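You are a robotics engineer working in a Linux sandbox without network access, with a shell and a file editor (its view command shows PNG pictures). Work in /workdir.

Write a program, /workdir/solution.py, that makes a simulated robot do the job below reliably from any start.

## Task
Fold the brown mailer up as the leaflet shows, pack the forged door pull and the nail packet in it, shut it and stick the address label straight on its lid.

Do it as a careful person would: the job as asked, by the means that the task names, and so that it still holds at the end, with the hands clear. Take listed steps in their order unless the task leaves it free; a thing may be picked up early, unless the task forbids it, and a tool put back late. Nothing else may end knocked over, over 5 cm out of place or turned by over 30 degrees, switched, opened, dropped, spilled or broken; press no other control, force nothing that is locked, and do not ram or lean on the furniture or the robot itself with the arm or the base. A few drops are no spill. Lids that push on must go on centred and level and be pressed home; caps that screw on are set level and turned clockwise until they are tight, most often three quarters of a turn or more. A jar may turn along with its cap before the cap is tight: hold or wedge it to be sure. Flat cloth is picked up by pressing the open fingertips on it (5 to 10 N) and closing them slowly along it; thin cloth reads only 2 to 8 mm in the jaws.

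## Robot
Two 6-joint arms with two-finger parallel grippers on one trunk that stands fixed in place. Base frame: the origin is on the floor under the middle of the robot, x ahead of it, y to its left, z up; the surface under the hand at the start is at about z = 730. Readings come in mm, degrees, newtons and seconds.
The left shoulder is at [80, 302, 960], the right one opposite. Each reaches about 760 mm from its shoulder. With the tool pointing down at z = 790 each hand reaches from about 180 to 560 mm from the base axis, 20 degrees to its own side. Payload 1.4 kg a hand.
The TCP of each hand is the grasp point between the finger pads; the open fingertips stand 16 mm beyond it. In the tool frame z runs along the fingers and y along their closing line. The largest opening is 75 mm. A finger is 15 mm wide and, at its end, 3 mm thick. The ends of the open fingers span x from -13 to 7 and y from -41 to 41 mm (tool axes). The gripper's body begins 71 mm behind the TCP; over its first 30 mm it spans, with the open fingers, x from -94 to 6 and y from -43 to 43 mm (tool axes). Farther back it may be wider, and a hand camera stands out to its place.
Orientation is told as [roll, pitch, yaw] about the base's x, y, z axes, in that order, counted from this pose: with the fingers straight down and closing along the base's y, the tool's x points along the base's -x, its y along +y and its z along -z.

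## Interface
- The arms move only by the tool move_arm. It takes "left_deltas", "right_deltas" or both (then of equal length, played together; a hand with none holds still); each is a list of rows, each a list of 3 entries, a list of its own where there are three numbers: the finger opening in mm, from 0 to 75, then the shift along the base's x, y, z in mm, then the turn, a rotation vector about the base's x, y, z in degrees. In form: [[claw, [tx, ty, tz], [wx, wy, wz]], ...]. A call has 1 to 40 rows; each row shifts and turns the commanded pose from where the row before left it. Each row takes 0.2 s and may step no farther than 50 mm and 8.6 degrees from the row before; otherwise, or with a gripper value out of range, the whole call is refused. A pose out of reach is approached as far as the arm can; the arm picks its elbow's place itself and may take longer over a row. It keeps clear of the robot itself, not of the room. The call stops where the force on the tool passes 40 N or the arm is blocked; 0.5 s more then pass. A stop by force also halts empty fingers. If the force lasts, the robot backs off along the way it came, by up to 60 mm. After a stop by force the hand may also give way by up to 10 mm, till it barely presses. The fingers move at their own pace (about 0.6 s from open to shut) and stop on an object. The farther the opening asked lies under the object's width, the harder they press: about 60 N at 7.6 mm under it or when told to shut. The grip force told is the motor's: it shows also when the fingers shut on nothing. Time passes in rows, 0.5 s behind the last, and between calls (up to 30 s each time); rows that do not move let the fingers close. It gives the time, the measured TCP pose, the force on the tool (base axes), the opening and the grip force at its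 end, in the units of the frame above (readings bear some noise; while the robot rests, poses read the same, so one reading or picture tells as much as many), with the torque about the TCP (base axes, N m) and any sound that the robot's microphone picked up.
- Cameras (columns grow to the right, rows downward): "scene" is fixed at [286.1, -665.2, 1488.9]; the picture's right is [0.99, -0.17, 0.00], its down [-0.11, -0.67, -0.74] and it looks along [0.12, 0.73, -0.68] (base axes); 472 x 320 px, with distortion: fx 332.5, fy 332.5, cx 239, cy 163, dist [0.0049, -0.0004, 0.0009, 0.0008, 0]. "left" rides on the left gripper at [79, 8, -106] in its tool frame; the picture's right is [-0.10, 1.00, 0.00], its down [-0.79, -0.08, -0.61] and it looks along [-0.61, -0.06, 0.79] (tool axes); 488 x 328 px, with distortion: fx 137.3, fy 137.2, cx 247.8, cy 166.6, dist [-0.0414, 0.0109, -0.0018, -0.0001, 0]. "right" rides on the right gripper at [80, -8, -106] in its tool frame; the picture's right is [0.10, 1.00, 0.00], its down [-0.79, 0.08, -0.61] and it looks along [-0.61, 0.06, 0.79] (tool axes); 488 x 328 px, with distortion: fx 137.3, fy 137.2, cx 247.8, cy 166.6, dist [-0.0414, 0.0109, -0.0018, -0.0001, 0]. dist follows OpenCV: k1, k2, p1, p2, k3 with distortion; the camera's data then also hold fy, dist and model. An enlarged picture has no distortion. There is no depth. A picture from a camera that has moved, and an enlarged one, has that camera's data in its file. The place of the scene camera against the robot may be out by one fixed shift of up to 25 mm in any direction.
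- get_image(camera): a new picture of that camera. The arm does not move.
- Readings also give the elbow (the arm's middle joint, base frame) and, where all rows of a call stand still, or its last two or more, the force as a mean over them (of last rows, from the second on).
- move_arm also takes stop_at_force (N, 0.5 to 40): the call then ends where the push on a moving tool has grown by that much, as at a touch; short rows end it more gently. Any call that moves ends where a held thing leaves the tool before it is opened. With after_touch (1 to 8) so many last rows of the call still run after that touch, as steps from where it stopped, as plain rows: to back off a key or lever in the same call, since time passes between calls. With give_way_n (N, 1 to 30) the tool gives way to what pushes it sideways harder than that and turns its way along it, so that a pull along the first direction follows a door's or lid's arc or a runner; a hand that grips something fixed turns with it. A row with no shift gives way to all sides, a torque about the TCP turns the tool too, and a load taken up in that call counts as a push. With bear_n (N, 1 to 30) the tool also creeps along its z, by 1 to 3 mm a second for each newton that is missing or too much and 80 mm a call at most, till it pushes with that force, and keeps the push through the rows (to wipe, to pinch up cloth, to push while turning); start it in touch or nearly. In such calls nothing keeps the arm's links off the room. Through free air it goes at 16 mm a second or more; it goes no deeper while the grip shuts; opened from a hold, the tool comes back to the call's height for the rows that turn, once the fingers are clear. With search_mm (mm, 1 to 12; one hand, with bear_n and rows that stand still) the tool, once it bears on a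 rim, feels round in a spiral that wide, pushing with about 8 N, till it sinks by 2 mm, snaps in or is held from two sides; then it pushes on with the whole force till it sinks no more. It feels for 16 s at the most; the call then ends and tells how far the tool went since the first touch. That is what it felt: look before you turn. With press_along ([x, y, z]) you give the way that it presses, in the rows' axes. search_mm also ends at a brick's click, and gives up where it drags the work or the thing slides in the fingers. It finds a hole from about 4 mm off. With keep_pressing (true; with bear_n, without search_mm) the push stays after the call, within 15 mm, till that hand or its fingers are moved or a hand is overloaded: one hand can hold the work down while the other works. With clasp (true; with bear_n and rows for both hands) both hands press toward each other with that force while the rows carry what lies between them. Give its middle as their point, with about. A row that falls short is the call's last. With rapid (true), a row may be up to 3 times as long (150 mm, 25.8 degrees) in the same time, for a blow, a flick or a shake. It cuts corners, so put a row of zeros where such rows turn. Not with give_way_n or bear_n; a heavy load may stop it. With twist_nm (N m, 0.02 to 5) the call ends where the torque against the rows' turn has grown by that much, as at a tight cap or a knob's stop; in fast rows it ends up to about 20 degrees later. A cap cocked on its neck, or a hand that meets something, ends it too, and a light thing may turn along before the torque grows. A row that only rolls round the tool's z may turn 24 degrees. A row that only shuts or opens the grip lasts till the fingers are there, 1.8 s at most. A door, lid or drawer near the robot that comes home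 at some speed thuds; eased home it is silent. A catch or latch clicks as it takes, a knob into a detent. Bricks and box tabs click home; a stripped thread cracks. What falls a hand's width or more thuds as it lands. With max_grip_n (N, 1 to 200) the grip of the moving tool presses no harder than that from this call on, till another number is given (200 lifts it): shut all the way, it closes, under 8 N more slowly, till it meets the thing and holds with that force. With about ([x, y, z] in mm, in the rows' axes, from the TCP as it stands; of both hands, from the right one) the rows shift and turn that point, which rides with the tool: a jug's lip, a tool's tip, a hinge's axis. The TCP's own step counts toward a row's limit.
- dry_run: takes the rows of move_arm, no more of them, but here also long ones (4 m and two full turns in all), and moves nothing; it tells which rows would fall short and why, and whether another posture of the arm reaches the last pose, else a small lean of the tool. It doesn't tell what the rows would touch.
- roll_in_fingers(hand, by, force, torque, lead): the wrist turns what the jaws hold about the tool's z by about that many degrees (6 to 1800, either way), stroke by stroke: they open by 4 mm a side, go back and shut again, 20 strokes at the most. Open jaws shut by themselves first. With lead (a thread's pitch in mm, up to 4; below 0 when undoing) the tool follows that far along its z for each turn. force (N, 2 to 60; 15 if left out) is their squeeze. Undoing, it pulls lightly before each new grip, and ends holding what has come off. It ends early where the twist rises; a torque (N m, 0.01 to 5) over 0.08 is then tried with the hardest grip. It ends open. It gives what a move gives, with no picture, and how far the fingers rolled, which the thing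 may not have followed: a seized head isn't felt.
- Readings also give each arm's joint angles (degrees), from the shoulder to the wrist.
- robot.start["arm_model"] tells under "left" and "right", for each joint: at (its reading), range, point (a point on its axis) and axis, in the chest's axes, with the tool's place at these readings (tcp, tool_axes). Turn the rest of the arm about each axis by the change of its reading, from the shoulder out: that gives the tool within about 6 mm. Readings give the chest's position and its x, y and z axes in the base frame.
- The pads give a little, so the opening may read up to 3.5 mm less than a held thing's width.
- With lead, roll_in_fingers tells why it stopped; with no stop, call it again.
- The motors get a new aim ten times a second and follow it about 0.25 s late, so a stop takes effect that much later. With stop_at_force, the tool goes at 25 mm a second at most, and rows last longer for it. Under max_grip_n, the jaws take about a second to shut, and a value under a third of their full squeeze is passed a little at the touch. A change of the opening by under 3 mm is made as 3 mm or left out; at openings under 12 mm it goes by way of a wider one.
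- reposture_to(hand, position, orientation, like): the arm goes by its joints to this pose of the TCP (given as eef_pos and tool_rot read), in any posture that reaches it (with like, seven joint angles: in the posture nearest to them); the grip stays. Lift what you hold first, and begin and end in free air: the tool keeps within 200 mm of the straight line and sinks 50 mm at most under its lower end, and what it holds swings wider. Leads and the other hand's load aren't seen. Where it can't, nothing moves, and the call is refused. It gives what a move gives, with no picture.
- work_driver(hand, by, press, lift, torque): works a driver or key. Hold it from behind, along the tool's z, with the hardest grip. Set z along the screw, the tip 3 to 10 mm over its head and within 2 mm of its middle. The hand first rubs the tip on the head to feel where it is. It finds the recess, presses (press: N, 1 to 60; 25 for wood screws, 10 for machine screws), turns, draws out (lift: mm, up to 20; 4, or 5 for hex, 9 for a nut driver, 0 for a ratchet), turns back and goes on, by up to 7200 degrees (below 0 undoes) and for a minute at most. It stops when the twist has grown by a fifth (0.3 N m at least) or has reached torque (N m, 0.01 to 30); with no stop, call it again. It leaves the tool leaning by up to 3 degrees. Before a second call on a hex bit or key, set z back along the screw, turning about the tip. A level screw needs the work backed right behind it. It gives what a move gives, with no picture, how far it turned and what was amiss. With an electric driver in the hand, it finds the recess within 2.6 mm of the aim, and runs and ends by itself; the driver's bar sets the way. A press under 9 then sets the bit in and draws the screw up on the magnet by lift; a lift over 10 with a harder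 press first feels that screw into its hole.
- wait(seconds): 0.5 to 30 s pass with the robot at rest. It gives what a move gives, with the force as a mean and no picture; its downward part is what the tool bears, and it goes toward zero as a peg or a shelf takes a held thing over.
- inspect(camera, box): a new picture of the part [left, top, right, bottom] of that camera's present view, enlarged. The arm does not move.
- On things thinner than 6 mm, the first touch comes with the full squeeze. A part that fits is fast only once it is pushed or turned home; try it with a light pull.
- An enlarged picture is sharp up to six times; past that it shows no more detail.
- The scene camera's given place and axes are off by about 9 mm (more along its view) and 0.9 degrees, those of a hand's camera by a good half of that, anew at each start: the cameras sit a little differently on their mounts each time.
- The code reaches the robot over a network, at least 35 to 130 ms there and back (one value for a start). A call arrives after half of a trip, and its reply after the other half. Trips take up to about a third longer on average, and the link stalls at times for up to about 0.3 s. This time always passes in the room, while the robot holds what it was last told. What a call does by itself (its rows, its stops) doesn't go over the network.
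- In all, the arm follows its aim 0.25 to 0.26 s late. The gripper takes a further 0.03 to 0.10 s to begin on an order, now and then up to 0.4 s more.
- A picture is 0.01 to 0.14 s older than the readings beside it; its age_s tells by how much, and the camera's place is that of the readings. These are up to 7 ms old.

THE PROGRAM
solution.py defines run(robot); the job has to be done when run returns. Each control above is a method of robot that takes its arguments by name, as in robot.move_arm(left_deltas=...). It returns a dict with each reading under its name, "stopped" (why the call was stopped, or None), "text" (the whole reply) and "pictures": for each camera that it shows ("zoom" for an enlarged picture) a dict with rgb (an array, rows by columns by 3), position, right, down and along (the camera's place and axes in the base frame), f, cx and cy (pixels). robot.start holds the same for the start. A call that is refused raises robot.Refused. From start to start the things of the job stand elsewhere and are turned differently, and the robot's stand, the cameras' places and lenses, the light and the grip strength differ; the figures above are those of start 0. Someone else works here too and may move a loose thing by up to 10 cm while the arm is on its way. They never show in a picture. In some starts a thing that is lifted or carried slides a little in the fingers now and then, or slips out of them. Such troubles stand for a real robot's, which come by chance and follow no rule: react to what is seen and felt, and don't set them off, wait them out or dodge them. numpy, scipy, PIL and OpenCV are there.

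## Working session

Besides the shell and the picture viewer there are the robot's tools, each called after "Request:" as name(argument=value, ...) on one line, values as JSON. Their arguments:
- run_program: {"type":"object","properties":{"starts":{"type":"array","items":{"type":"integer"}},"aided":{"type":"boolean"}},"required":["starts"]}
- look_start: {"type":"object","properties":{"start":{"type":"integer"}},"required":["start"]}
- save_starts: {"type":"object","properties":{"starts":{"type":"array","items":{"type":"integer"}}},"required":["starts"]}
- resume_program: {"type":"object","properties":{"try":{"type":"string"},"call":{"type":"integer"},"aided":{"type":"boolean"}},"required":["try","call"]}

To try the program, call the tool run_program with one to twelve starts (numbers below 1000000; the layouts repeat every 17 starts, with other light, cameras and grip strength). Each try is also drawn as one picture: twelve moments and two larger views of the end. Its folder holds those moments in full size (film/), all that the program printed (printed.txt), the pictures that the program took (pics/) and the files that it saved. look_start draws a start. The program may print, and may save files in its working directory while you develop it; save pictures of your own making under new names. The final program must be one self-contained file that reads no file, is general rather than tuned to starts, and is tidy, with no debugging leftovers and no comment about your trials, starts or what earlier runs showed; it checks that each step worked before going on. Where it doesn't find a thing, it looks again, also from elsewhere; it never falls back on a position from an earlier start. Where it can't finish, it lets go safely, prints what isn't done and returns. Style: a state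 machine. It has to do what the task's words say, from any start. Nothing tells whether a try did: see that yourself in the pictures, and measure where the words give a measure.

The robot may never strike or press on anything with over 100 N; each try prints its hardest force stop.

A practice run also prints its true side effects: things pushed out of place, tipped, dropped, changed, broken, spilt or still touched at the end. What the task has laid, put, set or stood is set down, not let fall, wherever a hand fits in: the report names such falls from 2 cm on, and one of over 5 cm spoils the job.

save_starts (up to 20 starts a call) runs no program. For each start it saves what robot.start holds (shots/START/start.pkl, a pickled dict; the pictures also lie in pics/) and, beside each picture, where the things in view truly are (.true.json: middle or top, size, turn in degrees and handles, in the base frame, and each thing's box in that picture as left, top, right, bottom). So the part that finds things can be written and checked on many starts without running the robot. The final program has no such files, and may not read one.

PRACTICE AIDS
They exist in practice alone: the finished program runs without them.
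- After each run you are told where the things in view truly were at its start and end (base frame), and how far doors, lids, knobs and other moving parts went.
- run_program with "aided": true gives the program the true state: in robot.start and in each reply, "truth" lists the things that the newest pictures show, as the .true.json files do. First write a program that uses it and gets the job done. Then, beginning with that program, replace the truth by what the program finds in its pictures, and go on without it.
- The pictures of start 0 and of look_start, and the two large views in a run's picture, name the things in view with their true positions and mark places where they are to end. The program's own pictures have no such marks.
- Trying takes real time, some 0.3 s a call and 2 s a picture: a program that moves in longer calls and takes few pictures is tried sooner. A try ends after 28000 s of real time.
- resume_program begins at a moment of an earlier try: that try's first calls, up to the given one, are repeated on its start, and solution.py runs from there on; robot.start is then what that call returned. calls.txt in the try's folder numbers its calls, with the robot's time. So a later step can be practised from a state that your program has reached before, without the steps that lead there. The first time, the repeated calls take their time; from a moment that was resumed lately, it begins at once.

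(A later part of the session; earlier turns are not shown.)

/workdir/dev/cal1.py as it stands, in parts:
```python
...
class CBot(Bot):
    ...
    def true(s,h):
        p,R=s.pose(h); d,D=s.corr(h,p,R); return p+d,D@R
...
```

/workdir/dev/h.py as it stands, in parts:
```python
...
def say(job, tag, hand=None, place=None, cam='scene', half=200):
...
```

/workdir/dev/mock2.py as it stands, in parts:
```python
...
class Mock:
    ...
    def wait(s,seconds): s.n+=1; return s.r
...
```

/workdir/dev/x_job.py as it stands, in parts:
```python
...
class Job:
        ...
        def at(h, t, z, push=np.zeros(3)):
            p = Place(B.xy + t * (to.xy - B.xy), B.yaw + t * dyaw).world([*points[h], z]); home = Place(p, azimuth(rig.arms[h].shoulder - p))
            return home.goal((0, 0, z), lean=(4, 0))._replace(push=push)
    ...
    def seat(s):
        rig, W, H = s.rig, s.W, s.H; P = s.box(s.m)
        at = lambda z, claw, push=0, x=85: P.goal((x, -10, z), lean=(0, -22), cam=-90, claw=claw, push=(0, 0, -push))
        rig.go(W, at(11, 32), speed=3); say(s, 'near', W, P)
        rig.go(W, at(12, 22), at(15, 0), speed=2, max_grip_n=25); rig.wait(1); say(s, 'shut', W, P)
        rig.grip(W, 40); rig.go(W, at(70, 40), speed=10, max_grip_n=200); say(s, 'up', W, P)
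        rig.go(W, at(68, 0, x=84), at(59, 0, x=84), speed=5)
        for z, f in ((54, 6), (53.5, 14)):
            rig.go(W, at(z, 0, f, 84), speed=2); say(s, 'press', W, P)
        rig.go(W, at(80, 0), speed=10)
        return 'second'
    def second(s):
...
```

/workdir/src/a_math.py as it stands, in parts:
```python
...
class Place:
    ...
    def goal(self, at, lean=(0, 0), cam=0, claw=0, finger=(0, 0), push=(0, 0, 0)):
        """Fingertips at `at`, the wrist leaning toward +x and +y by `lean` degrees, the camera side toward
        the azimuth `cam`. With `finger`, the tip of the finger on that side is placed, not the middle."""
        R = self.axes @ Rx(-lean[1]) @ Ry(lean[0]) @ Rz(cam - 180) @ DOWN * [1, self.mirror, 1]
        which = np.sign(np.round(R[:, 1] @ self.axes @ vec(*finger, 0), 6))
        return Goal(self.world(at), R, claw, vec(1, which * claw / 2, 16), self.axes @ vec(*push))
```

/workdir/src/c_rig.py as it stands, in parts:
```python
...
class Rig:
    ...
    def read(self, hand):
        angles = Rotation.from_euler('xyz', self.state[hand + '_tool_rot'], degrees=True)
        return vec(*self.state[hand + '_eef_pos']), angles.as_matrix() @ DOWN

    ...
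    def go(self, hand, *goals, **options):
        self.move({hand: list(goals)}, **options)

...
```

Request:
resume_program(try="057_start9", call=245, aided=true)

```text
start 9: the program ran to its end; ended at 450 s after 86 calls; force stops 0; side effects: none; picture: runs/058_start9/film.png
truly, at the start (base frame, mm): brown mailer middle [415.0, 78.0, 731.0], turned -111.0 degrees; forged door pull middle [519.0, 365.0, 744.0], turned 118.0 degrees; brown mailer inside top [419.0, 77.0, 733.0], turned -111.0 degrees; nail packet middle [407.0, 354.0, 739.0], turned 157.0 degrees; address label middle [586.0, -218.0, 805.0], turned -87.0 degrees; brown mailer left front ear middle [381.0, 207.0, 731.0], turned to -0.0 degrees (shut 90.0, open 0.0); brown mailer right front ear middle [303.0, 5.0, 731.0], turned to -0.0 degrees (shut 90.0, open 0.0); brown mailer left inner wall middle [477.0, 238.0, 731.0], turned to 0.0 degrees (shut 90.0, open 0.0); brown mailer right inner wall middle [353.0, -82.0, 731.0], turned to 0.0 degrees (shut 90.0, open 0.0); brown mailer left wall top middle [466.0, 211.0, 731.0], turned to 0.0 degrees (shut 90.0, open 0.0); brown mailer right wall top middle [363.0, -55.0, 731.0], turned to 0.0 degrees (shut 90.0, open 0.0); brown mailer left outer wall middle [456.0, 184.0, 731.0], turned to -0.0 degrees (shut 90.0, open 0.0); brown mailer right outer wall middle [374.0, -28.0, 731.0], turned to -0.0 degrees (shut 90.0, open 0.0); brown mailer front wall middle [341.0, 107.0, 731.0], turned to 0.0 degrees (shut 90.0, open 0.0); brown mailer right back ear middle [449.0, -51.0, 731.0], turned to 0.0 degrees (shut 90.0, open 0.0); brown mailer left back ear middle [527.0, 151.0, 731.0], turned to 0.0 degrees (shut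 90.0, open 0.0)
truly, at the end (base frame, mm): brown mailer middle [408.0, 47.0, 731.0], turned -91.0 degrees; forged door pull middle [519.0, 365.0, 744.0], turned 118.0 degrees; brown mailer inside top [412.0, 47.0, 733.0], turned -91.0 degrees; nail packet middle [407.0, 354.0, 739.0], turned 157.0 degrees; address label middle [586.0, -218.0, 805.0], turned -87.0 degrees; brown mailer right wall top middle [407.0, -38.0, 784.0], turned to 69.8 degrees (shut 90.0, open 0.0); brown mailer right inner wall middle [407.0, -34.0, 760.0], turned to 108.3 degrees (shut 90.0, open 0.0); brown mailer right outer wall middle [407.0, -41.0, 757.0], turned to 89.8 degrees (shut 90.0, open 0.0); brown mailer right front ear middle [377.0, -38.0, 755.0], turned to 89.5 degrees (shut 90.0, open 0.0); brown mailer right lid wing middle [473.0, -49.0, 835.0], turned to 0.1 degrees (shut 90.0, open 0.0); brown mailer right back ear middle [438.0, -38.0, 756.0], turned to 89.5 degrees (shut 90.0, open 0.0); brown mailer front wall middle [355.0, 48.0, 757.0], turned to 90.8 degrees (shut 90.0, open 0.0); brown mailer lid middle [474.0, 46.0, 834.0], turned to -10.0 degrees (shut 90.0, open 0.0); brown mailer back wall middle [463.0, 46.0, 757.0], turned to 88.6 degrees (shut 90.0, open 0.0); brown mailer tuck flap middle [486.0, 46.0, 907.0], turned to 7.1 degrees (shut 90.0, open 0.0); brown mailer left wall top middle [410.0, 132.0, 782.0], turned to 91.3 degrees (shut 90.0, open 0.0)
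truly, parts that move: brown mailer left front ear turns from 90 (shut) to 0 (open) degrees: -0 at the start, -0 to 90 on the way, 89.5 at the end; brown mailer right front ear turns from 90 (shut) to 0 (open) degrees: -0 at the start, -67.6 to 151.2 on the way, 89.5 at the end; brown mailer left inner wall turns from 90 (shut) to 0 (open) degrees: 0 at the start, 0 to 103.6 on the way, 87.9 at the end; brown mailer right inner wall turns from 90 (shut) to 0 (open) degrees: 0 at the start, 0 to 108.9 on the way, 108.3 at the end; brown mailer left wall top turns from 90 (shut) to 0 (open) degrees: 0 at the start, 0 to 92.7 on the way, 91.3 at the end; brown mailer right wall top turns from 90 (shut) to 0 (open) degrees: 0 at the start, 0 to 99.5 on the way, 69.8 at the end; brown mailer left outer wall turns from 90 (shut) to 0 (open) degrees: -0 at the start, -0 to 90.5 on the way, 89.4 at the end; brown mailer right outer wall turns from 90 (shut) to 0 (open) degrees: -0 at the start, -0 to 90.5 on the way, 89.8 at the end
w13 fw91 rbe81 lbe89 bw89 tf7 l-10 [407, 48, 732] -91 
== side_fold @295
#296 414s look | lfe90 rfe88 liw88 riw6 lwt91 rwt7 low89 row13 fw91 rbe81 lbe89 bw89 tf7 l-10 [407, 48, 732] -91 
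#300 421s 90 l[-40.1 -55.9  12.1][-38 -53  14] F[-2 -1 14] g2.3 r[ 91.5 -17.   86.2][ 92 -18  85] F[ 3 -2  0] g0.0 | lfe90 rfe89 liw88 riw6 lwt91 rwt7 low89 row84 fw91 rbe89 lbe89 bw89 tf7 l-10 [407, 48, 732] -91 
#304 426s b80 l[-40.2 -55.9  12. ][-38 -52  15] F[-1  0 14] g2.3 r[ 56.5 -14.7  62.2][ 58 -18  60] F[ 4 -6  3] g53.6 | lfe90 rfe90 liw88 riw12 lwt91 rwt66 low89 row90 fw91 rbe90 lbe89 bw89 tf7 l-10 [407, 48, 732] -91 
#306 427s b110 l[-40.2 -55.9  12. ][-38 -52  15] F[-1  0 14] g2.3 r[ 49.  -12.4  52.9][ 50 -13  52] F[ 3 -3  4] g53.9 | lfe90 rfe90 liw88 riw10 lwt91 rwt84 low89 row90 fw91 rbe90 lbe89 bw89 tf7 l-10 [407, 48, 732] -91 
#308 428s plunge l[-40.2 -55.9  12. ][-38 -53  14] F[-2 -1 13] g2.3 r[ 49.5 -12.1  40.9][ 51 -14  39] F[ 4 -4  3] g53.9 | lfe90 rfe90 liw88 riw12 lwt91 rwt99 low89 row90 fw91 rbe90 lbe89 bw89 tf7 l-10 [407, 48, 732] -91 
#310 429s plunge l[-40.2 -55.8  12. ][-38 -52  15] F[-1  0 14] g2.3 r[ 51.2 -10.   24.9][ 53 -12  24] F[ 4 -4  4] g49.9 | lfe90 rfe90 liw88 riw34 lwt91 rwt100 low89 row90 fw91 rbe90 lbe89 bw89 tf7 l-10 [407, 48, 731] -91 
== seat @310
#311 429s look | lfe90 rfe90 liw88 riw34 lwt91 rwt100 low89 row90 fw91 rbe90 lbe89 bw89 tf7 l-10 [407, 48, 731] -91 
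#313 431s near r[77.9 -6.6 15.3][79 -9 14] F[ 2 -5  4] g31.9 | lfe90 rfe90 liw88 riw51 lwt91 rwt99 low89 row90 fw91 rbe90 lbe89 bw89 tf7 l-10 [407, 48, 732] -91 
#316 433s shut r[82.9 -7.8 15.9][ 85 -10  14] F[ 3 -1 -1] g12.8 | lfe90 rfe90 liw88 riw106 lwt91 rwt69 low89 row90 fw91 rbe90 lbe89 bw89 tf7 l-10 [407, 48, 731] -91 
#319 436s up r[85.  -8.3 68.7][86 -9 67] F[ 1  1 -4] g40.0 | lfe90 rfe90 liw88 riw109 lwt91 rwt70 low89 row90 fw91 rbe90 lbe89 bw89 tf7 l-10 [407, 48, 732] -91 
#322 439s press r[ 87.8 -13.1  54.4][ 90 -15  54] F[ 5 -6  9] g0.0 | lfe90 rfe90 liw88 riw109 lwt91 rwt70 low89 row90 fw91 rbe90 lbe89 bw89 tf7 l-10 [407, 48, 731] -91 
#324 441s press r[ 87.9 -14.3  53. ][ 85 -10  58] F[ 2 -2 18] g0.0 | lfe90 rfe90 liw88 riw108 lwt91 rwt70 low89 row90 fw91 rbe90 lbe89 bw89 tf7 l-10 [407, 48, 731] -91 
== second @325
#326 443s look | lfe90 rfe90 liw88 riw108 lwt91 rwt70 low89 row90 fw91 rbe90 lbe89 bw89 tf7 l-10 [407, 48, 732] -91 
#330 447s free | lfe90 rfe90 liw88 riw108 lwt91 rwt70 low89 row90 fw91 rbe90 lbe89 bw89 tf7 l-10 [408, 47, 731] -91 
== pack @331
```

```bash
cd /workdir; python3 - <<'E'
s=open('dev/x_job.py').read()
a=s.index("        rig.go(W, at(68, 0, x=84)"); b=s.index("        return 'second'")
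s=s[:a]+'''        top = lambda z, push=0: P.goal((80, -3, z), lean=(22, 0), cam=0, claw=40, push=(0, 0, -push))
        rig.go(W, top(75)); rig.go(W, top(61), speed=5)
        for z, f in ((56, 6), (55, 14), (55, 22)):
            rig.go(W, top(z, f), speed=2); say(s, 'press', W, P)
        rig.go(W, top(80), speed=10)
'''+s[b:]
open('dev/x_job.py','w').write(s)
E
STOP=pack ./b 058_start9 310; python3 dev/mock2.py;  sed -n '/== ears/,/== side_fold/p' runs/058_start9/printed.txt | cut -c1-230
```

```text
 []
mock 334 calls 452 s
== ears @251
#252 342s look | lfe90 rfe-45 liw88 lwt91 low89 fw91 rbe-37 lbe89 bw88 tf7 l-10 [399, 48, 731] -90 
grip 2.3
#257 352s clamped l[-40.5 -55.6  12.1][-39 -53  15] F[-3 -2 16] g2.3 | lfe90 rfe-45 liw88 lwt91 low89 fw91 rbe-37 lbe89 bw88 tf7 l-10 [401, 48, 731] -91 
#259 354s look | lfe90 rfe-45 liw88 lwt91 low89 fw91 rbe-37 lbe89 bw88 tf7 l-10 [401, 48, 731] -91 
#263 360s 45 l[-40.3 -55.1  12.4][-38 -52  15] F[-1 -1 15] g2.3 r[117.5 -36.3  12.9][118 -39  12] F[ 2 -4  3] g0.0 | lfe90 rfe38 liw88 lwt91 low89 fw91 rbe-37 lbe89 bw88 tf7 l-10 [403, 50, 732] -89 
#265 362s 85 l[-40.3 -55.1  12.4][-37 -51  16] F[ 0  0 15] g2.3 r[ 96.5 -21.8  17.2][ 97 -25  16] F[ 4 -5  3] g0.0 | lfe90 rfe74 liw88 lwt91 low89 fw91 rbe-37 lbe89 bw88 tf7 l-10 [403, 50, 732] -89 
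#269 366s 145 l[-40.3 -55.1  12.4][-37 -51  16] F[ 0  0 15] g2.3 r[ 57.6 -32.   15. ][ 57 -30  16] F[1 3 0] g0.0 | lfe90 rfe151 liw88 lwt91 low89 fw91 rbe-37 lbe89 bw88 tf7 l-10 [403, 50, 732] -89 
#272 378s rel l[-40.2 -55.8  12.4][-38 -53  15] F[-2 -1 15] g2.3 r[141.7 -25.8  25.4][142 -24  25] F[-1  3 -3] g0.0 | lfe90 rfe90 liw88 lwt91 low89 fw91 rbe-37 lbe89 bw88 tf7 l-10 [403, 49, 732] -90 
#274 380s look | lfe90 rfe90 liw88 lwt91 low89 fw91 rbe-37 lbe89 bw88 tf7 l-10 [403, 49, 732] -90 
#278 386s 45 l[-40.1 -55.8  12.3][-38 -52  15] F[-2  0 14] g2.3 r[120.2  37.8  20.7][121  40  21] F[ 0  5 -4] g0.0 | lfe90 rfe90 liw88 lwt91 low89 fw91 rbe36 lbe89 bw88 tf7 l-10 [403, 49, 732] -90 
#280 388s 85 l[-40.1 -55.8  12.3][-38 -52  15] F[-1 -1 15] g2.3 r[95.  14.1 16.8][95 16 17] F[ 0  4 -2] g0.0 | lfe90 rfe90 liw88 lwt91 low89 fw91 rbe82 lbe89 bw88 tf7 l-10 [403, 49, 732] -90 
#284 392s 145 l[-40.1 -55.8  12.3][-38 -53  15] F[-2  0 14] g2.3 r[55.9 29.2  9.7][55 30 11] F[1 0 4] g0.0 | lfe90 rfe90 liw88 lwt91 low89 fw91 rbe141 lbe89 bw89 tf7 l-10 [403, 49, 732] -90 
#287 404s rel l[-40.  -55.7  12.3][-38 -53  15] F[-1 -1 15] g2.3 r[141.   27.8  24.4][141  29  24] F[-1  4 -4] g0.0 | lfe90 rfe88 liw88 lwt91 low89 fw91 rbe81 lbe89 bw89 tf7 l-10 [403, 49, 732] -90 
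== side @288
#291 410s tilt l[-42.4 -54.1  31.6][-41 -51  33] F[ 2  4 -3] g2.3 r[223.7 -15.7  50.9][223 -17  51] F[-1 -2  3] g0.0 | lfe90 rfe88 liw88 lwt91 low89 fw91 rbe81 lbe89 bw89 tf7 l-10 [402, 52, 757] -90 7
#293 412s under l[-41.9 -53.3  32. ][-41 -51  33] F[ 2  4 -3] g2.3 r[177.9 -13.9   9.4][178 -13  11] F[1 0 5] g0.0 | lfe90 rfe88 liw88 lwt91 low89 fw91 rbe81 lbe89 bw89 tf7 l-10 [401, 52, 758] -90 7
#295 414s hold l[-40.1 -55.9  12.2][-39 -54  14] F[-2 -2 13] g2.3 r[173.6 -15.7  10.5][173 -17  11] F[ 0 -2  2] g0.0 | lfe90 rfe88 liw88 riw6 lwt91 rwt7 low89 row13 fw91 rbe81 lbe89 bw89 tf7 l-10 [407, 48, 732] -91 
== side_fold @295
```

Request:
resume_program(try="058_start9", call=310, aided=true)

```text
start 9: the program ran to its end; ended at 455 s after 24 calls; force stops 0; side effects: none; picture: runs/059_start9/film.png
truly, at the start (base frame, mm): brown mailer middle [415.0, 78.0, 731.0], turned -111.0 degrees; forged door pull middle [519.0, 365.0, 744.0], turned 118.0 degrees; brown mailer inside top [419.0, 77.0, 733.0], turned -111.0 degrees; nail packet middle [407.0, 354.0, 739.0], turned 157.0 degrees; address label middle [586.0, -218.0, 805.0], turned -87.0 degrees; brown mailer left front ear middle [381.0, 207.0, 731.0], turned to -0.0 degrees (shut 90.0, open 0.0); brown mailer right front ear middle [303.0, 5.0, 731.0], turned to -0.0 degrees (shut 90.0, open 0.0); brown mailer left inner wall middle [477.0, 238.0, 731.0], turned to 0.0 degrees (shut 90.0, open 0.0); brown mailer right inner wall middle [353.0, -82.0, 731.0], turned to 0.0 degrees (shut 90.0, open 0.0); brown mailer left wall top middle [466.0, 211.0, 731.0], turned to 0.0 degrees (shut 90.0, open 0.0); brown mailer right wall top middle [363.0, -55.0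, 731.0], turned to 0.0 degrees (shut 90.0, open 0.0); brown mailer left outer wall middle [456.0, 184.0, 731.0], turned to -0.0 degrees (shut 90.0, open 0.0); brown mailer right outer wall middle [374.0, -28.0, 731.0], turned to -0.0 degrees (shut 90.0, open 0.0); brown mailer front wall middle [341.0, 107.0, 731.0], turned to 0.0 degrees (shut 90.0, open 0.0); brown mailer right back ear middle [449.0, -51.0, 731.0], turned to 0.0 degrees (shut 90.0, open 0.0); brown mailer left back ear middle [527.0, 151.0, 731.0], turned to 0.0 degrees (shut 90.0, open 0.0)
truly, at the end (base frame, mm): brown mailer middle [409.0, 47.0, 731.0], turned -91.0 degrees; forged door pull middle [519.0, 365.0, 744.0], turned 118.0 degrees; brown mailer inside top [413.0, 47.0, 733.0], turned -91.0 degrees; nail packet middle [407.0, 354.0, 739.0], turned 157.0 degrees; address label middle [586.0, -218.0, 805.0], turned -87.0 degrees; brown mailer right wall top middle [408.0, -38.0, 784.0], turned to 69.9 degrees (shut 90.0, open 0.0); brown mailer right inner wall middle [408.0, -34.0, 760.0], turned to 107.8 degrees (shut 90.0, open 0.0); brown mailer right outer wall middle [407.0, -41.0, 757.0], turned to 89.7 degrees (shut 90.0, open 0.0); brown mailer right lid wing middle [473.0, -49.0, 835.0], turned to 0.1 degrees (shut 90.0, open 0.0); brown mailer right front ear middle [377.0, -38.0, 755.0], turned to 89.5 degrees (shut 90.0, open 0.0); brown mailer right back ear middle [439.0, -39.0, 756.0], turned to 89.5 degrees (shut 90.0, open 0.0); brown mailer lid middle [474.0, 46.0, 834.0], turned to -10.0 degrees (shut 90.0, open 0.0); brown mailer front wall middle [355.0, 48.0, 757.0], turned to 90.9 degrees (shut 90.0, open 0.0); brown mailer back wall middle [463.0, 46.0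, 757.0], turned to 88.6 degrees (shut 90.0, open 0.0); brown mailer tuck flap middle [486.0, 46.0, 907.0], turned to 7.1 degrees (shut 90.0, open 0.0); brown mailer left wall top middle [410.0, 132.0, 782.0], turned to 91.3 degrees (shut 90.0, open 0.0)
truly, parts that move: brown mailer left front ear turns from 90 (shut) to 0 (open) degrees: -0 at the start, -0 to 89.5 on the way, 89.5 at the end; brown mailer right front ear turns from 90 (shut) to 0 (open) degrees: -0 at the start, -67.6 to 151.2 on the way, 89.5 at the end; brown mailer left inner wall turns from 90 (shut) to 0 (open) degrees: 0 at the start, 0 to 87.9 on the way, 87.9 at the end; brown mailer right inner wall turns from 90 (shut) to 0 (open) degrees: 0 at the start, 0 to 108.9 on the way, 107.8 at the end; brown mailer left wall top turns from 90 (shut) to 0 (open) degrees: 0 at the start, 0 to 91.4 on the way, 91.3 at the end; brown mailer right wall top turns from 90 (shut) to 0 (open) degrees: 0 at the start, 0 to 99.5 on the way, 69.9 at the end; brown mailer left outer wall turns from 90 (shut) to 0 (open) degrees: -0 at the start, -0 to 89.4 on the way, 89.4 at the end; brown mailer right outer wall turns from 90 (shut) to 0 (open) degrees: -0 at the start, -0 to 90.5 on the way, 89.7 at the end
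== seat @310
#311 429s look | lfe90 rfe90 liw88 riw34 lwt91 rwt100 low89 row90 fw91 rbe90 lbe89 bw89 tf7 l-10 [407, 48, 731] -91 
#313 431s near r[77.9 -6.8 15.3][79 -9 15] F[ 2 -5  5] g31.9 | lfe90 rfe90 liw88 riw51 lwt91 rwt99 low89 row90 fw91 rbe90 lbe89 bw89 tf7 l-10 [407, 48, 732] -91 
#316 433s shut r[83.  -7.9 15.9][ 85 -10  14] F[ 2 -2 -1] g12.8 | lfe90 rfe90 liw88 riw106 lwt91 rwt69 low89 row90 fw91 rbe90 lbe89 bw89 tf7 l-10 [407, 48, 731] -91 
#319 436s up r[84.9 -8.5 69. ][ 86 -10  68] F[ 1  0 -4] g40.0 | lfe90 rfe90 liw88 riw109 lwt91 rwt70 low89 row90 fw91 rbe90 lbe89 bw89 tf7 l-10 [407, 48, 732] -91 
#323 443s press r[84.6 -7.4 54.3][84 -7 55] F[1 0 3] g40.0 | lfe90 rfe90 liw88 riw108 lwt91 rwt70 low89 row90 fw91 rbe90 lbe89 bw89 tf7 l-10 [407, 48, 732] -91 
#325 444s press r[85.4 -7.7 52.4][85 -8 55] F[ 3 -5 15] g40.0 | lfe90 rfe90 liw88 riw108 lwt91 rwt70 low89 row90 fw91 rbe90 lbe89 bw89 tf7 l-10 [407, 48, 731] -91 
#327 446s press r[85.6 -8.3 51. ][82 -6 57] F[ 2 -5 25] g40.0 | lfe90 rfe90 liw88 riw108 lwt91 rwt70 low89 row90 fw91 rbe90 lbe89 bw89 tf7 l-10 [407, 48, 731] -91 
== second @328
#329 448s look | lfe90 rfe90 liw88 riw108 lwt91 rwt70 low89 row90 fw91 rbe90 lbe89 bw89 tf7 l-10 [407, 48, 731] -91 
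#333 452s free | lfe90 rfe90 liw88 riw108 lwt91 rwt70 low89 row90 fw91 rbe90 lbe89 bw89 tf7 l-10 [409, 47, 731] -91 
== pack @334
```

```bash
cd /workdir; python3 - <<'E'
s=open('dev/x_job.py').read()
s=s.replace("""        rig.go(W, at(12, 22), at(15, 0), speed=2, max_grip_n=25); rig.wait(1); say(s, 'shut', W, P)
""","""        rig.go(W, at(10, 22), at(13, 0), speed=2); say(s, 'shut', W, P)
        rig.go(W, at(15, 0), speed=2); say(s, 'shut', W, P)
        rig.go(W, at(12, 0), speed=1, max_grip_n=8); rig.wait(1); say(s, 'light', W, P)
        rig.go(W, at(8, 0), speed=1); say(s, 'light', W, P)
""")
open('dev/x_job.py','w').write(s)
E
STOP=pack ./b 058_start9 310
```

```text
(no output)
```

Request:
resume_program(try="058_start9", call=310, aided=true)

```text
start 9: the program ran to its end; ended at 460 s after 30 calls; force stops 0; side effects: none; picture: runs/060_start9/film.png
truly, at the start (base frame, mm): brown mailer middle [415.0, 78.0, 731.0], turned -111.0 degrees; forged door pull middle [519.0, 365.0, 744.0], turned 118.0 degrees; brown mailer inside top [419.0, 77.0, 733.0], turned -111.0 degrees; nail packet middle [407.0, 354.0, 739.0], turned 157.0 degrees; address label middle [586.0, -218.0, 805.0], turned -87.0 degrees; brown mailer left front ear middle [381.0, 207.0, 731.0], turned to -0.0 degrees (shut 90.0, open 0.0); brown mailer right front ear middle [303.0, 5.0, 731.0], turned to -0.0 degrees (shut 90.0, open 0.0); brown mailer left inner wall middle [477.0, 238.0, 731.0], turned to 0.0 degrees (shut 90.0, open 0.0); brown mailer right inner wall middle [353.0, -82.0, 731.0], turned to 0.0 degrees (shut 90.0, open 0.0); brown mailer left wall top middle [466.0, 211.0, 731.0], turned to 0.0 degrees (shut 90.0, open 0.0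); brown mailer right wall top middle [363.0, -55.0, 731.0], turned to 0.0 degrees (shut 90.0, open 0.0); brown mailer left outer wall middle [456.0, 184.0, 731.0], turned to -0.0 degrees (shut 90.0, open 0.0); brown mailer right outer wall middle [374.0, -28.0, 731.0], turned to -0.0 degrees (shut 90.0, open 0.0); brown mailer front wall middle [341.0, 107.0, 731.0], turned to 0.0 degrees (shut 90.0, open 0.0); brown mailer right back ear middle [449.0, -51.0, 731.0], turned to 0.0 degrees (shut 90.0, open 0.0); brown mailer left back ear middle [527.0, 151.0, 731.0], turned to 0.0 degrees (shut 90.0, open 0.0)
truly, at the end (base frame, mm): brown mailer middle [409.0, 48.0, 731.0], turned -90.0 degrees; forged door pull middle [519.0, 365.0, 744.0], turned 118.0 degrees; brown mailer inside top [413.0, 48.0, 733.0], turned -90.0 degrees; nail packet middle [407.0, 354.0, 739.0], turned 157.0 degrees; address label middle [586.0, -218.0, 805.0], turned -87.0 degrees; brown mailer right inner wall middle [408.0, -46.0, 782.0], turned to 64.7 degrees (shut 90.0, open 0.0); brown mailer right wall top middle [408.0, -71.0, 774.0], turned to 54.9 degrees (shut 90.0, open 0.0); brown mailer right lid wing middle [474.0, -48.0, 835.0], turned to 0.1 degrees (shut 90.0, open 0.0); brown mailer right front ear middle [378.0, -37.0, 755.0], turned to 88.7 degrees (shut 90.0, open 0.0); brown mailer right outer wall middle [408.0, -56.0, 751.0], turned to 50.8 degrees (shut 90.0, open 0.0); brown mailer right back ear middle [439.0, -39.0, 756.0], turned to 85.4 degrees (shut 90.0, open 0.0); brown mailer lid middle [474.0, 48.0, 834.0], turned to -10.0 degrees (shut 90.0, open 0.0); brown mailer front wall middle [355.0, 49.0, 757.0], turned to 90.8 degrees (shut 90.0, open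 0.0); brown mailer back wall middle [464.0, 48.0, 757.0], turned to 88.7 degrees (shut 90.0, open 0.0); brown mailer tuck flap middle [486.0, 47.0, 907.0], turned to 7.1 degrees (shut 90.0, open 0.0); brown mailer left wall top middle [410.0, 133.0, 782.0], turned to 91.3 degrees (shut 90.0, open 0.0)
truly, parts that move: brown mailer left front ear turns from 90 (shut) to 0 (open) degrees: -0 at the start, -0 to -0 on the way, -0 at the end; brown mailer right front ear turns from 90 (shut) to 0 (open) degrees: -0 at the start, -0 to 90 on the way, 88.7 at the end; brown mailer left inner wall turns from 90 (shut) to 0 (open) degrees: 0 at the start, 0 to 87.9 on the way, 87.9 at the end; brown mailer right inner wall turns from 90 (shut) to 0 (open) degrees: 0 at the start, 0 to 111.9 on the way, 64.7 at the end; brown mailer left wall top turns from 90 (shut) to 0 (open) degrees: 0 at the start, 0 to 91.3 on the way, 91.3 at the end; brown mailer right wall top turns from 90 (shut) to 0 (open) degrees: 0 at the start, 0 to 99.5 on the way, 54.9 at the end; brown mailer left outer wall turns from 90 (shut) to 0 (open) degrees: -0 at the start, -0 to 89.4 on the way, 89.4 at the end; brown mailer right outer wall turns from 90 (shut) to 0 (open) degrees: -0 at the start, -0 to 90.5 on the way, 50.8 at the end
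== seat @310
#311 429s look | lfe90 rfe90 liw88 riw34 lwt91 rwt100 low89 row90 fw91 rbe90 lbe89 bw89 tf7 l-10 [407, 48, 731] -91 
#313 431s near r[78.3 -6.8 15. ][80 -9 14] F[ 2 -5  5] g31.9 | lfe90 rfe90 liw88 riw52 lwt91 rwt99 low89 row90 fw91 rbe90 lbe89 bw89 tf7 l-10 [407, 48, 732] -91 
#315 432s shut r[84.  -9.3 15. ][ 87 -12  13] F[ 4 -4  2] g8.4 | lfe90 rfe90 liw88 riw112 lwt91 rwt68 low89 row90 fw91 rbe90 lbe89 bw89 tf7 l-10 [407, 48, 731] -90 
#317 433s shut r[83.7 -9.3 15.4][ 84 -10  15] F[ 1 -1  0] g8.4 | lfe90 rfe90 liw88 riw112 lwt91 rwt68 low89 row90 fw91 rbe90 lbe89 bw89 tf7 l-10 [407, 48, 732] -90 
#320 436s light r[84.1 -9.4 14.8][ 86 -11  15] F[ 4 -3  5] g9.0 | lfe90 rfe90 liw88 riw112 lwt91 rwt68 low89 row90 fw91 rbe90 lbe89 bw89 tf7 l-10 [407, 48, 732] -90 
#322 438s light r[84.2 -9.8 13.9][85 -9 15] F[ 4 -3 10] g9.0 | lfe90 rfe90 liw88 riw111 lwt91 rwt69 low89 row90 fw91 rbe90 lbe89 bw89 tf7 l-10 [407, 48, 731] -90 
#325 441s up r[ 84.  -10.4  69.3][ 85 -11  68] F[ 0  0 -4] g40.0 | lfe90 rfe89 liw88 riw65 lwt91 rwt55 low89 row52 fw91 rbe85 lbe89 bw89 tf7 l-10 [407, 48, 732] -90 
#329 447s press r[84.1 -9.  53.8][ 84 -10  54] F[ 1 -2  3] g40.0 | lfe90 rfe89 liw88 riw65 lwt91 rwt56 low89 row51 fw91 rbe85 lbe89 bw89 tf7 l-10 [407, 48, 732] -90 
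#331 449s press r[84.9 -9.5 51.4][82 -6 56] F[ 0  0 14] g40.0 | lfe90 rfe89 liw88 riw66 lwt91 rwt56 low89 row51 fw91 rbe85 lbe89 bw89 tf7 l-10 [407, 48, 731] -90 
#333 450s press r[85.2 -9.8 49.8][82 -6 55] F[ 2 -3 22] g40.0 | lfe90 rfe89 liw88 riw66 lwt91 rwt56 low89 row51 fw91 rbe85 lbe89 bw89 tf7 l-10 [407, 48, 731] -90 
== second @334
#335 452s look | lfe90 rfe89 liw88 riw65 lwt91 rwt55 low89 row51 fw91 rbe85 lbe89 bw89 tf7 l-10 [407, 48, 731] -90 
#339 456s free | lfe90 rfe89 liw88 riw65 lwt91 rwt55 low89 row51 fw91 rbe85 lbe89 bw89 tf7 l-10 [409, 48, 731] -90 
== pack @340
```

```bash
cd /workdir; python3 - <<'E'
s=open('dev/x_job.py').read()
s=s.replace("""        rig.go(W, at(15, 0), speed=2); say(s, 'shut', W, P)
        rig.go(W, at(12, 0), speed=1, max_grip_n=8); rig.wait(1); say(s, 'light', W, P)
        rig.go(W, at(8, 0), speed=1); say(s, 'light', W, P)
""","""        rig.go(W, at(15, 0), speed=2); rig.wait(8); say(s, 'shut', W, P)
        rig.go(W, at(14, 0), speed=1, max_grip_n=8); rig.wait(1); say(s, 'light', W, P); print(rig.state[W + '_grip_force'])
        for z, f in ((11, 10), (8, 15), (6, 18)):
            rig.go(W, at(z, 0, f), speed=1); say(s, 'light', W, P)
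        rig.go(W, at(7, 0), speed=1, max_grip_n=3); rig.wait(1); say(s, '3N', W, P); print(rig.state[W + '_grip_force'])
""")
open('dev/x_job.py','w').write(s)
E
STOP=pack ./b 058_start9 310
```

```text
(no output)
```

Request:
resume_program(try="058_start9", call=310, aided=true)

```text
start 9: the program ran to its end; ended at 481 s after 38 calls; force stops 0; side effects: none; picture: runs/061_start9/film.png
truly, at the start (base frame, mm): brown mailer middle [415.0, 78.0, 731.0], turned -111.0 degrees; forged door pull middle [519.0, 365.0, 744.0], turned 118.0 degrees; brown mailer inside top [419.0, 77.0, 733.0], turned -111.0 degrees; nail packet middle [407.0, 354.0, 739.0], turned 157.0 degrees; address label middle [586.0, -218.0, 805.0], turned -87.0 degrees; brown mailer left front ear middle [381.0, 207.0, 731.0], turned to -0.0 degrees (shut 90.0, open 0.0); brown mailer right front ear middle [303.0, 5.0, 731.0], turned to -0.0 degrees (shut 90.0, open 0.0); brown mailer left inner wall middle [477.0, 238.0, 731.0], turned to 0.0 degrees (shut 90.0, open 0.0); brown mailer right inner wall middle [353.0, -82.0, 731.0], turned to 0.0 degrees (shut 90.0, open 0.0); brown mailer left wall top middle [466.0, 211.0, 731.0], turned to 0.0 degrees (shut 90.0, open 0.0); brown mailer right wall top middle [363.0, -55.0, 731.0], turned to 0.0 degrees (shut 90.0, open 0.0); brown mailer left outer wall middle [456.0, 184.0, 731.0], turned to -0.0 degrees (shut 90.0, open 0.0); brown mailer right outer wall middle [374.0, -28.0, 731.0], turned to -0.0 degrees (shut 90.0, open 0.0); brown mailer front wall middle [341.0, 107.0, 731.0], turned to 0.0 degrees (shut 90.0, open 0.0); brown mailer right back ear middle [449.0, -51.0, 731.0], turned to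 0.0 degrees (shut 90.0, open 0.0); brown mailer left back ear middle [527.0, 151.0, 731.0], turned to 0.0 degrees (shut 90.0, open 0.0)
truly, at the end (base frame, mm): brown mailer middle [408.0, 47.0, 731.0], turned -91.0 degrees; forged door pull middle [519.0, 365.0, 744.0], turned 118.0 degrees; brown mailer inside top [412.0, 47.0, 733.0], turned -91.0 degrees; nail packet middle [407.0, 354.0, 739.0], turned 157.0 degrees; address label middle [586.0, -218.0, 805.0], turned -87.0 degrees; brown mailer right wall top middle [407.0, -38.0, 783.0], turned to 80.7 degrees (shut 90.0, open 0.0); brown mailer right inner wall middle [407.0, -35.0, 759.0], turned to 98.3 degrees (shut 90.0, open 0.0); brown mailer right outer wall middle [407.0, -42.0, 757.0], turned to 89.5 degrees (shut 90.0, open 0.0); brown mailer right lid wing middle [471.0, -49.0, 835.0], turned to 0.1 degrees (shut 90.0, open 0.0); brown mailer lid middle [472.0, 46.0, 834.0], turned to -10.0 degrees (shut 90.0, open 0.0); brown mailer front wall middle [354.0, 48.0, 757.0], turned to 90.7 degrees (shut 90.0, open 0.0); brown mailer back wall middle [462.0, 46.0, 757.0], turned to 89.4 degrees (shut 90.0, open 0.0); brown mailer tuck flap middle [483.0, 46.0, 907.0], turned to 7.1 degrees (shut 90.0, open 0.0); brown mailer left wall top middle [409.0, 132.0, 782.0], turned to 91.2 degrees (shut 90.0, open 0.0); brown mailer left inner wall middle [409.0, 128.0, 757.0], turned to 88.0 degrees (shut 90.0, open 0.0); brown mailer left outer wall middle [409.0, 135.0, 757.0], turned to 89.4 degrees (shut 90.0, open 0.0)
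truly, parts that move: brown mailer left front ear turns from 90 (shut) to 0 (open) degrees: -0 at the start, -0 to -0 on the way, -0 at the end; brown mailer right front ear turns from 90 (shut) to 0 (open) degrees: -0 at the start, -0 to 90 on the way, 89.5 at the end; brown mailer left inner wall turns from 90 (shut) to 0 (open) degrees: 0 at the start, 0 to 88 on the way, 88 at the end; brown mailer right inner wall turns from 90 (shut) to 0 (open) degrees: 0 at the start, 0 to 111.9 on the way, 98.3 at the end; brown mailer left wall top turns from 90 (shut) to 0 (open) degrees: 0 at the start, 0 to 91.3 on the way, 91.2 at the end; brown mailer right wall top turns from 90 (shut) to 0 (open) degrees: 0 at the start, 0 to 99.5 on the way, 80.7 at the end; brown mailer left outer wall turns from 90 (shut) to 0 (open) degrees: -0 at the start, -0 to 89.4 on the way, 89.4 at the end; brown mailer right outer wall turns from 90 (shut) to 0 (open) degrees: -0 at the start, -0 to 90.5 on the way, 89.5 at the end
== seat @310
#311 429s look | lfe90 rfe90 liw88 riw34 lwt91 rwt100 low89 row90 fw91 rbe90 lbe89 bw89 tf7 l-10 [407, 48, 731] -91 
#313 431s near r[78.3 -6.8 15. ][80 -9 14] F[ 2 -5  5] g31.9 | lfe90 rfe90 liw88 riw52 lwt91 rwt99 low89 row90 fw91 rbe90 lbe89 bw89 tf7 l-10 [407, 48, 732] -91 
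#315 432s shut r[84.  -9.3 15. ][ 87 -12  13] F[ 4 -4  2] g8.4 | lfe90 rfe90 liw88 riw112 lwt91 rwt68 low89 row90 fw91 rbe90 lbe89 bw89 tf7 l-10 [407, 48, 731] -90 
#318 441s shut r[84.1 -9.2 15.4][ 86 -11  14] F[ 2 -2 -1] g8.4 | lfe90 rfe90 liw88 riw112 lwt91 rwt68 low89 row90 fw91 rbe90 lbe89 bw89 tf7 l-10 [407, 48, 731] -90 
#321 444s light r[84.3 -9.1 15.4][82 -6 17] F[-3  4 -1] g9.0 | lfe90 rfe90 liw88 riw112 lwt91 rwt68 low89 row90 fw91 rbe90 lbe89 bw89 tf7 l-10 [407, 48, 732] -90 
9.8
#323 448s light r[85.9 -9.5 12.2][85 -8 14] F[ 3 -4 14] g9.3 | lfe90 rfe90 liw88 riw103 lwt91 rwt78 low89 row90 fw91 rbe90 lbe89 bw89 tf7 l-10 [407, 48, 731] -90 
   ~ 324 heard click, click
#325 450s light r[86.2 -9.5  8.1][82 -5 13] F[ 0 -1 18] g9.3 | lfe90 rfe90 liw88 riw100 lwt91 rwt80 low89 row90 fw91 rbe90 lbe89 bw89 tf7 l-10 [407, 48, 731] -90 
#327 452s light r[86.3 -9.5  4.8][82 -4 10] F[-1 -1 18] g9.3 | lfe90 rfe90 liw88 riw100 lwt91 rwt80 low89 row90 fw91 rbe90 lbe89 bw89 tf7 l-10 [407, 48, 731] -90 
#330 459s 3N r[85.8 -7.5  6.4][85 -7  6] F[-3  3 -6] g9.3 | lfe90 rfe90 liw88 riw100 lwt91 rwt81 low89 row90 fw92 rbe90 lbe90 bw89 tf7 l-10 [407, 48, 732] -91 1
5.6
#333 462s up r[85.2 -8.2 69.1][86 -9 68] F[ 1  1 -4] g40.3 | lfe90 rfe90 liw88 riw99 lwt91 rwt81 low89 row90 fw91 rbe90 lbe90 bw89 tf7 l-10 [407, 48, 732] -91 
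#337 468s press r[85.4 -6.8 54. ][86 -8 54] F[ 1 -3  3] g40.3 | lfe90 rfe90 liw88 riw98 lwt91 rwt81 low89 row90 fw91 rbe90 lbe90 bw89 tf7 l-10 [407, 48, 732] -91 
#339 470s press r[86.  -7.2 52.2][86 -9 54] F[ 3 -6 11] g40.3 | lfe90 rfe90 liw88 riw98 lwt91 rwt81 low89 row90 fw91 rbe90 lbe90 bw89 tf7 l-10 [407, 48, 731] -91 
#341 471s press r[85.5 -7.7 51.1][83 -6 56] F[ 2 -5 21] g40.0 | lfe90 rfe90 liw88 riw98 lwt91 rwt81 low89 row90 fw91 rbe90 lbe90 bw89 tf7 l-10 [407, 48, 731] -91 
== second @342
#343 473s look | lfe90 rfe90 liw88 riw98 lwt91 rwt81 low89 row90 fw91 rbe90 lbe90 bw89 tf7 l-10 [407, 48, 731] -91 
#347 478s free | lfe90 rfe90 liw88 riw98 lwt91 rwt81 low89 row90 fw91 rbe90 lbe90 bw89 tf7 l-10 [408, 47, 731] -91 
== pack @348
```

```bash
cd /workdir
python3 - <<'E'
import json,numpy as np
for n in range(17):
    T={}
    for c in['scene','left','right']:
        for t in json.load(open(f'shots/{n}/pics/000_{c}.true.json'))['things']: T[t['name']]=t
    o=f'{n:2d}'
    for k in('brown mailer','forged door pull','nail packet','address label'):
        t=T.get(k)
        o+=f" | {k.split()[-1]} {[int(c) for c in t['centre']]} {int(t['yaw']):4d} {[int(c) for c in t['size']] if n<3 or k!='address label' else ''}" if t else ' | -'
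    print(o)
E
python3 dev/lay.py >/dev/null
```

```text
 0 | mailer [461, 122, 731] -144 [176, 108, 3] | pull [532, 425, 744] -133 [134, 29, 30] | packet [419, 307, 739]   31 [75, 36, 18] | label [386, -305, 805] -126 [89, 45, 0]
 1 | mailer [318, 23, 731]  -88 [176, 108, 3] | pull [439, 331, 744]   76 [134, 29, 30] | packet [279, 331, 739] -167 [75, 36, 18] | label [395, -313, 805]  -60 [89, 45, 0]
 2 | mailer [252, -10, 731]  -93 [176, 108, 3] | pull [330, 336, 744] -174 [134, 29, 30] | packet [375, 252, 739]   37 [75, 36, 18] | label [425, -362, 805]  -61 [89, 45, 0]
 3 | mailer [288, 43, 731]  -64 [176, 108, 3] | pull [370, 337, 744]  -66 [134, 29, 30] | packet [246, 305, 739] -113 [75, 36, 18] | label [319, -396, 805]  -69 
 4 | mailer [369, 25, 731]   23 [176, 108, 3] | pull [491, 333, 744]  137 [134, 29, 30] | packet [337, 338, 739]  -90 [75, 36, 18] | label [462, -334, 805]  -55 
 5 | mailer [426, 94, 731]  -66 [176, 108, 3] | pull [587, 400, 744] -101 [134, 29, 30] | packet [478, 374, 739]   28 [75, 36, 18] | label [506, -196, 805]  -92 
 6 | mailer [431, -50, 731]  -57 [176, 108, 3] | pull [513, 173, 744]   11 [134, 29, 30] | packet [330, 217, 739]  -38 [75, 36, 18] | label [514, -289, 805] -121 
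 7 | mailer [405, 13, 731]   25 [176, 108, 3] | pull [584, 340, 744] -150 [134, 29, 30] | packet [480, 441, 739]   16 [75, 36, 18] | label [334, -326, 805]  -96 
 8 | mailer [382, 119, 731]  -60 [176, 108, 3] | pull [339, 445, 744]  -83 [134, 29, 30] | packet [511, 391, 739]  145 [75, 36, 18] | label [451, -119, 805] -123 
 9 | mailer [415, 78, 731] -111 [176, 108, 3] | pull [519, 365, 744]  118 [134, 29, 30] | packet [407, 354, 739]  157 [75, 36, 18] | label [586, -218, 805]  -87 
10 | mailer [349, -67, 731]  -31 [176, 108, 3] | pull [459, 312, 744]  134 [134, 29, 30] | packet [305, 314, 739]  -96 [75, 36, 18] | label [534, -330, 805]  -53 
11 | mailer [388, 97, 731]  155 [176, 108, 3] | pull [546, 308, 744]   96 [134, 29, 30] | packet [429, 301, 739]    3 [75, 36, 18] | label [494, -269, 805]  -87 
12 | mailer [306, -54, 731]   27 [176, 108, 3] | pull [383, 319, 744]   81 [134, 29, 30] | packet [246, 270, 739]  -62 [75, 36, 18] | label [302, -328, 805]  -72 
13 | mailer [439, 127, 731]  141 [176, 108, 3] | pull [475, 286, 744]   -7 [134, 29, 30] | packet [590, 365, 739] -127 [75, 36, 18] | label [559, -179, 805]  -87 
14 | mailer [369, 156, 731]   27 [176, 108, 3] | pull [553, 464, 744]  -70 [134, 29, 30] | packet [312, 448, 739]  -19 [75, 36, 18] | label [395, -119, 805]  -87 
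15 | mailer [375, 75, 731] -153 [176, 108, 3] | pull [609, 189, 744]  -71 [134, 29, 30] | packet [448, 273, 739] -142 [75, 36, 18] | label [373, -343, 805] -118 
16 | mailer [261, 25, 731]  -63 [176, 108, 3] | pull [476, 294, 744] -105 [134, 29, 30] | packet [251, 351, 739]  -64 [75, 36, 18] | label [367, -215, 805]  -92 
```

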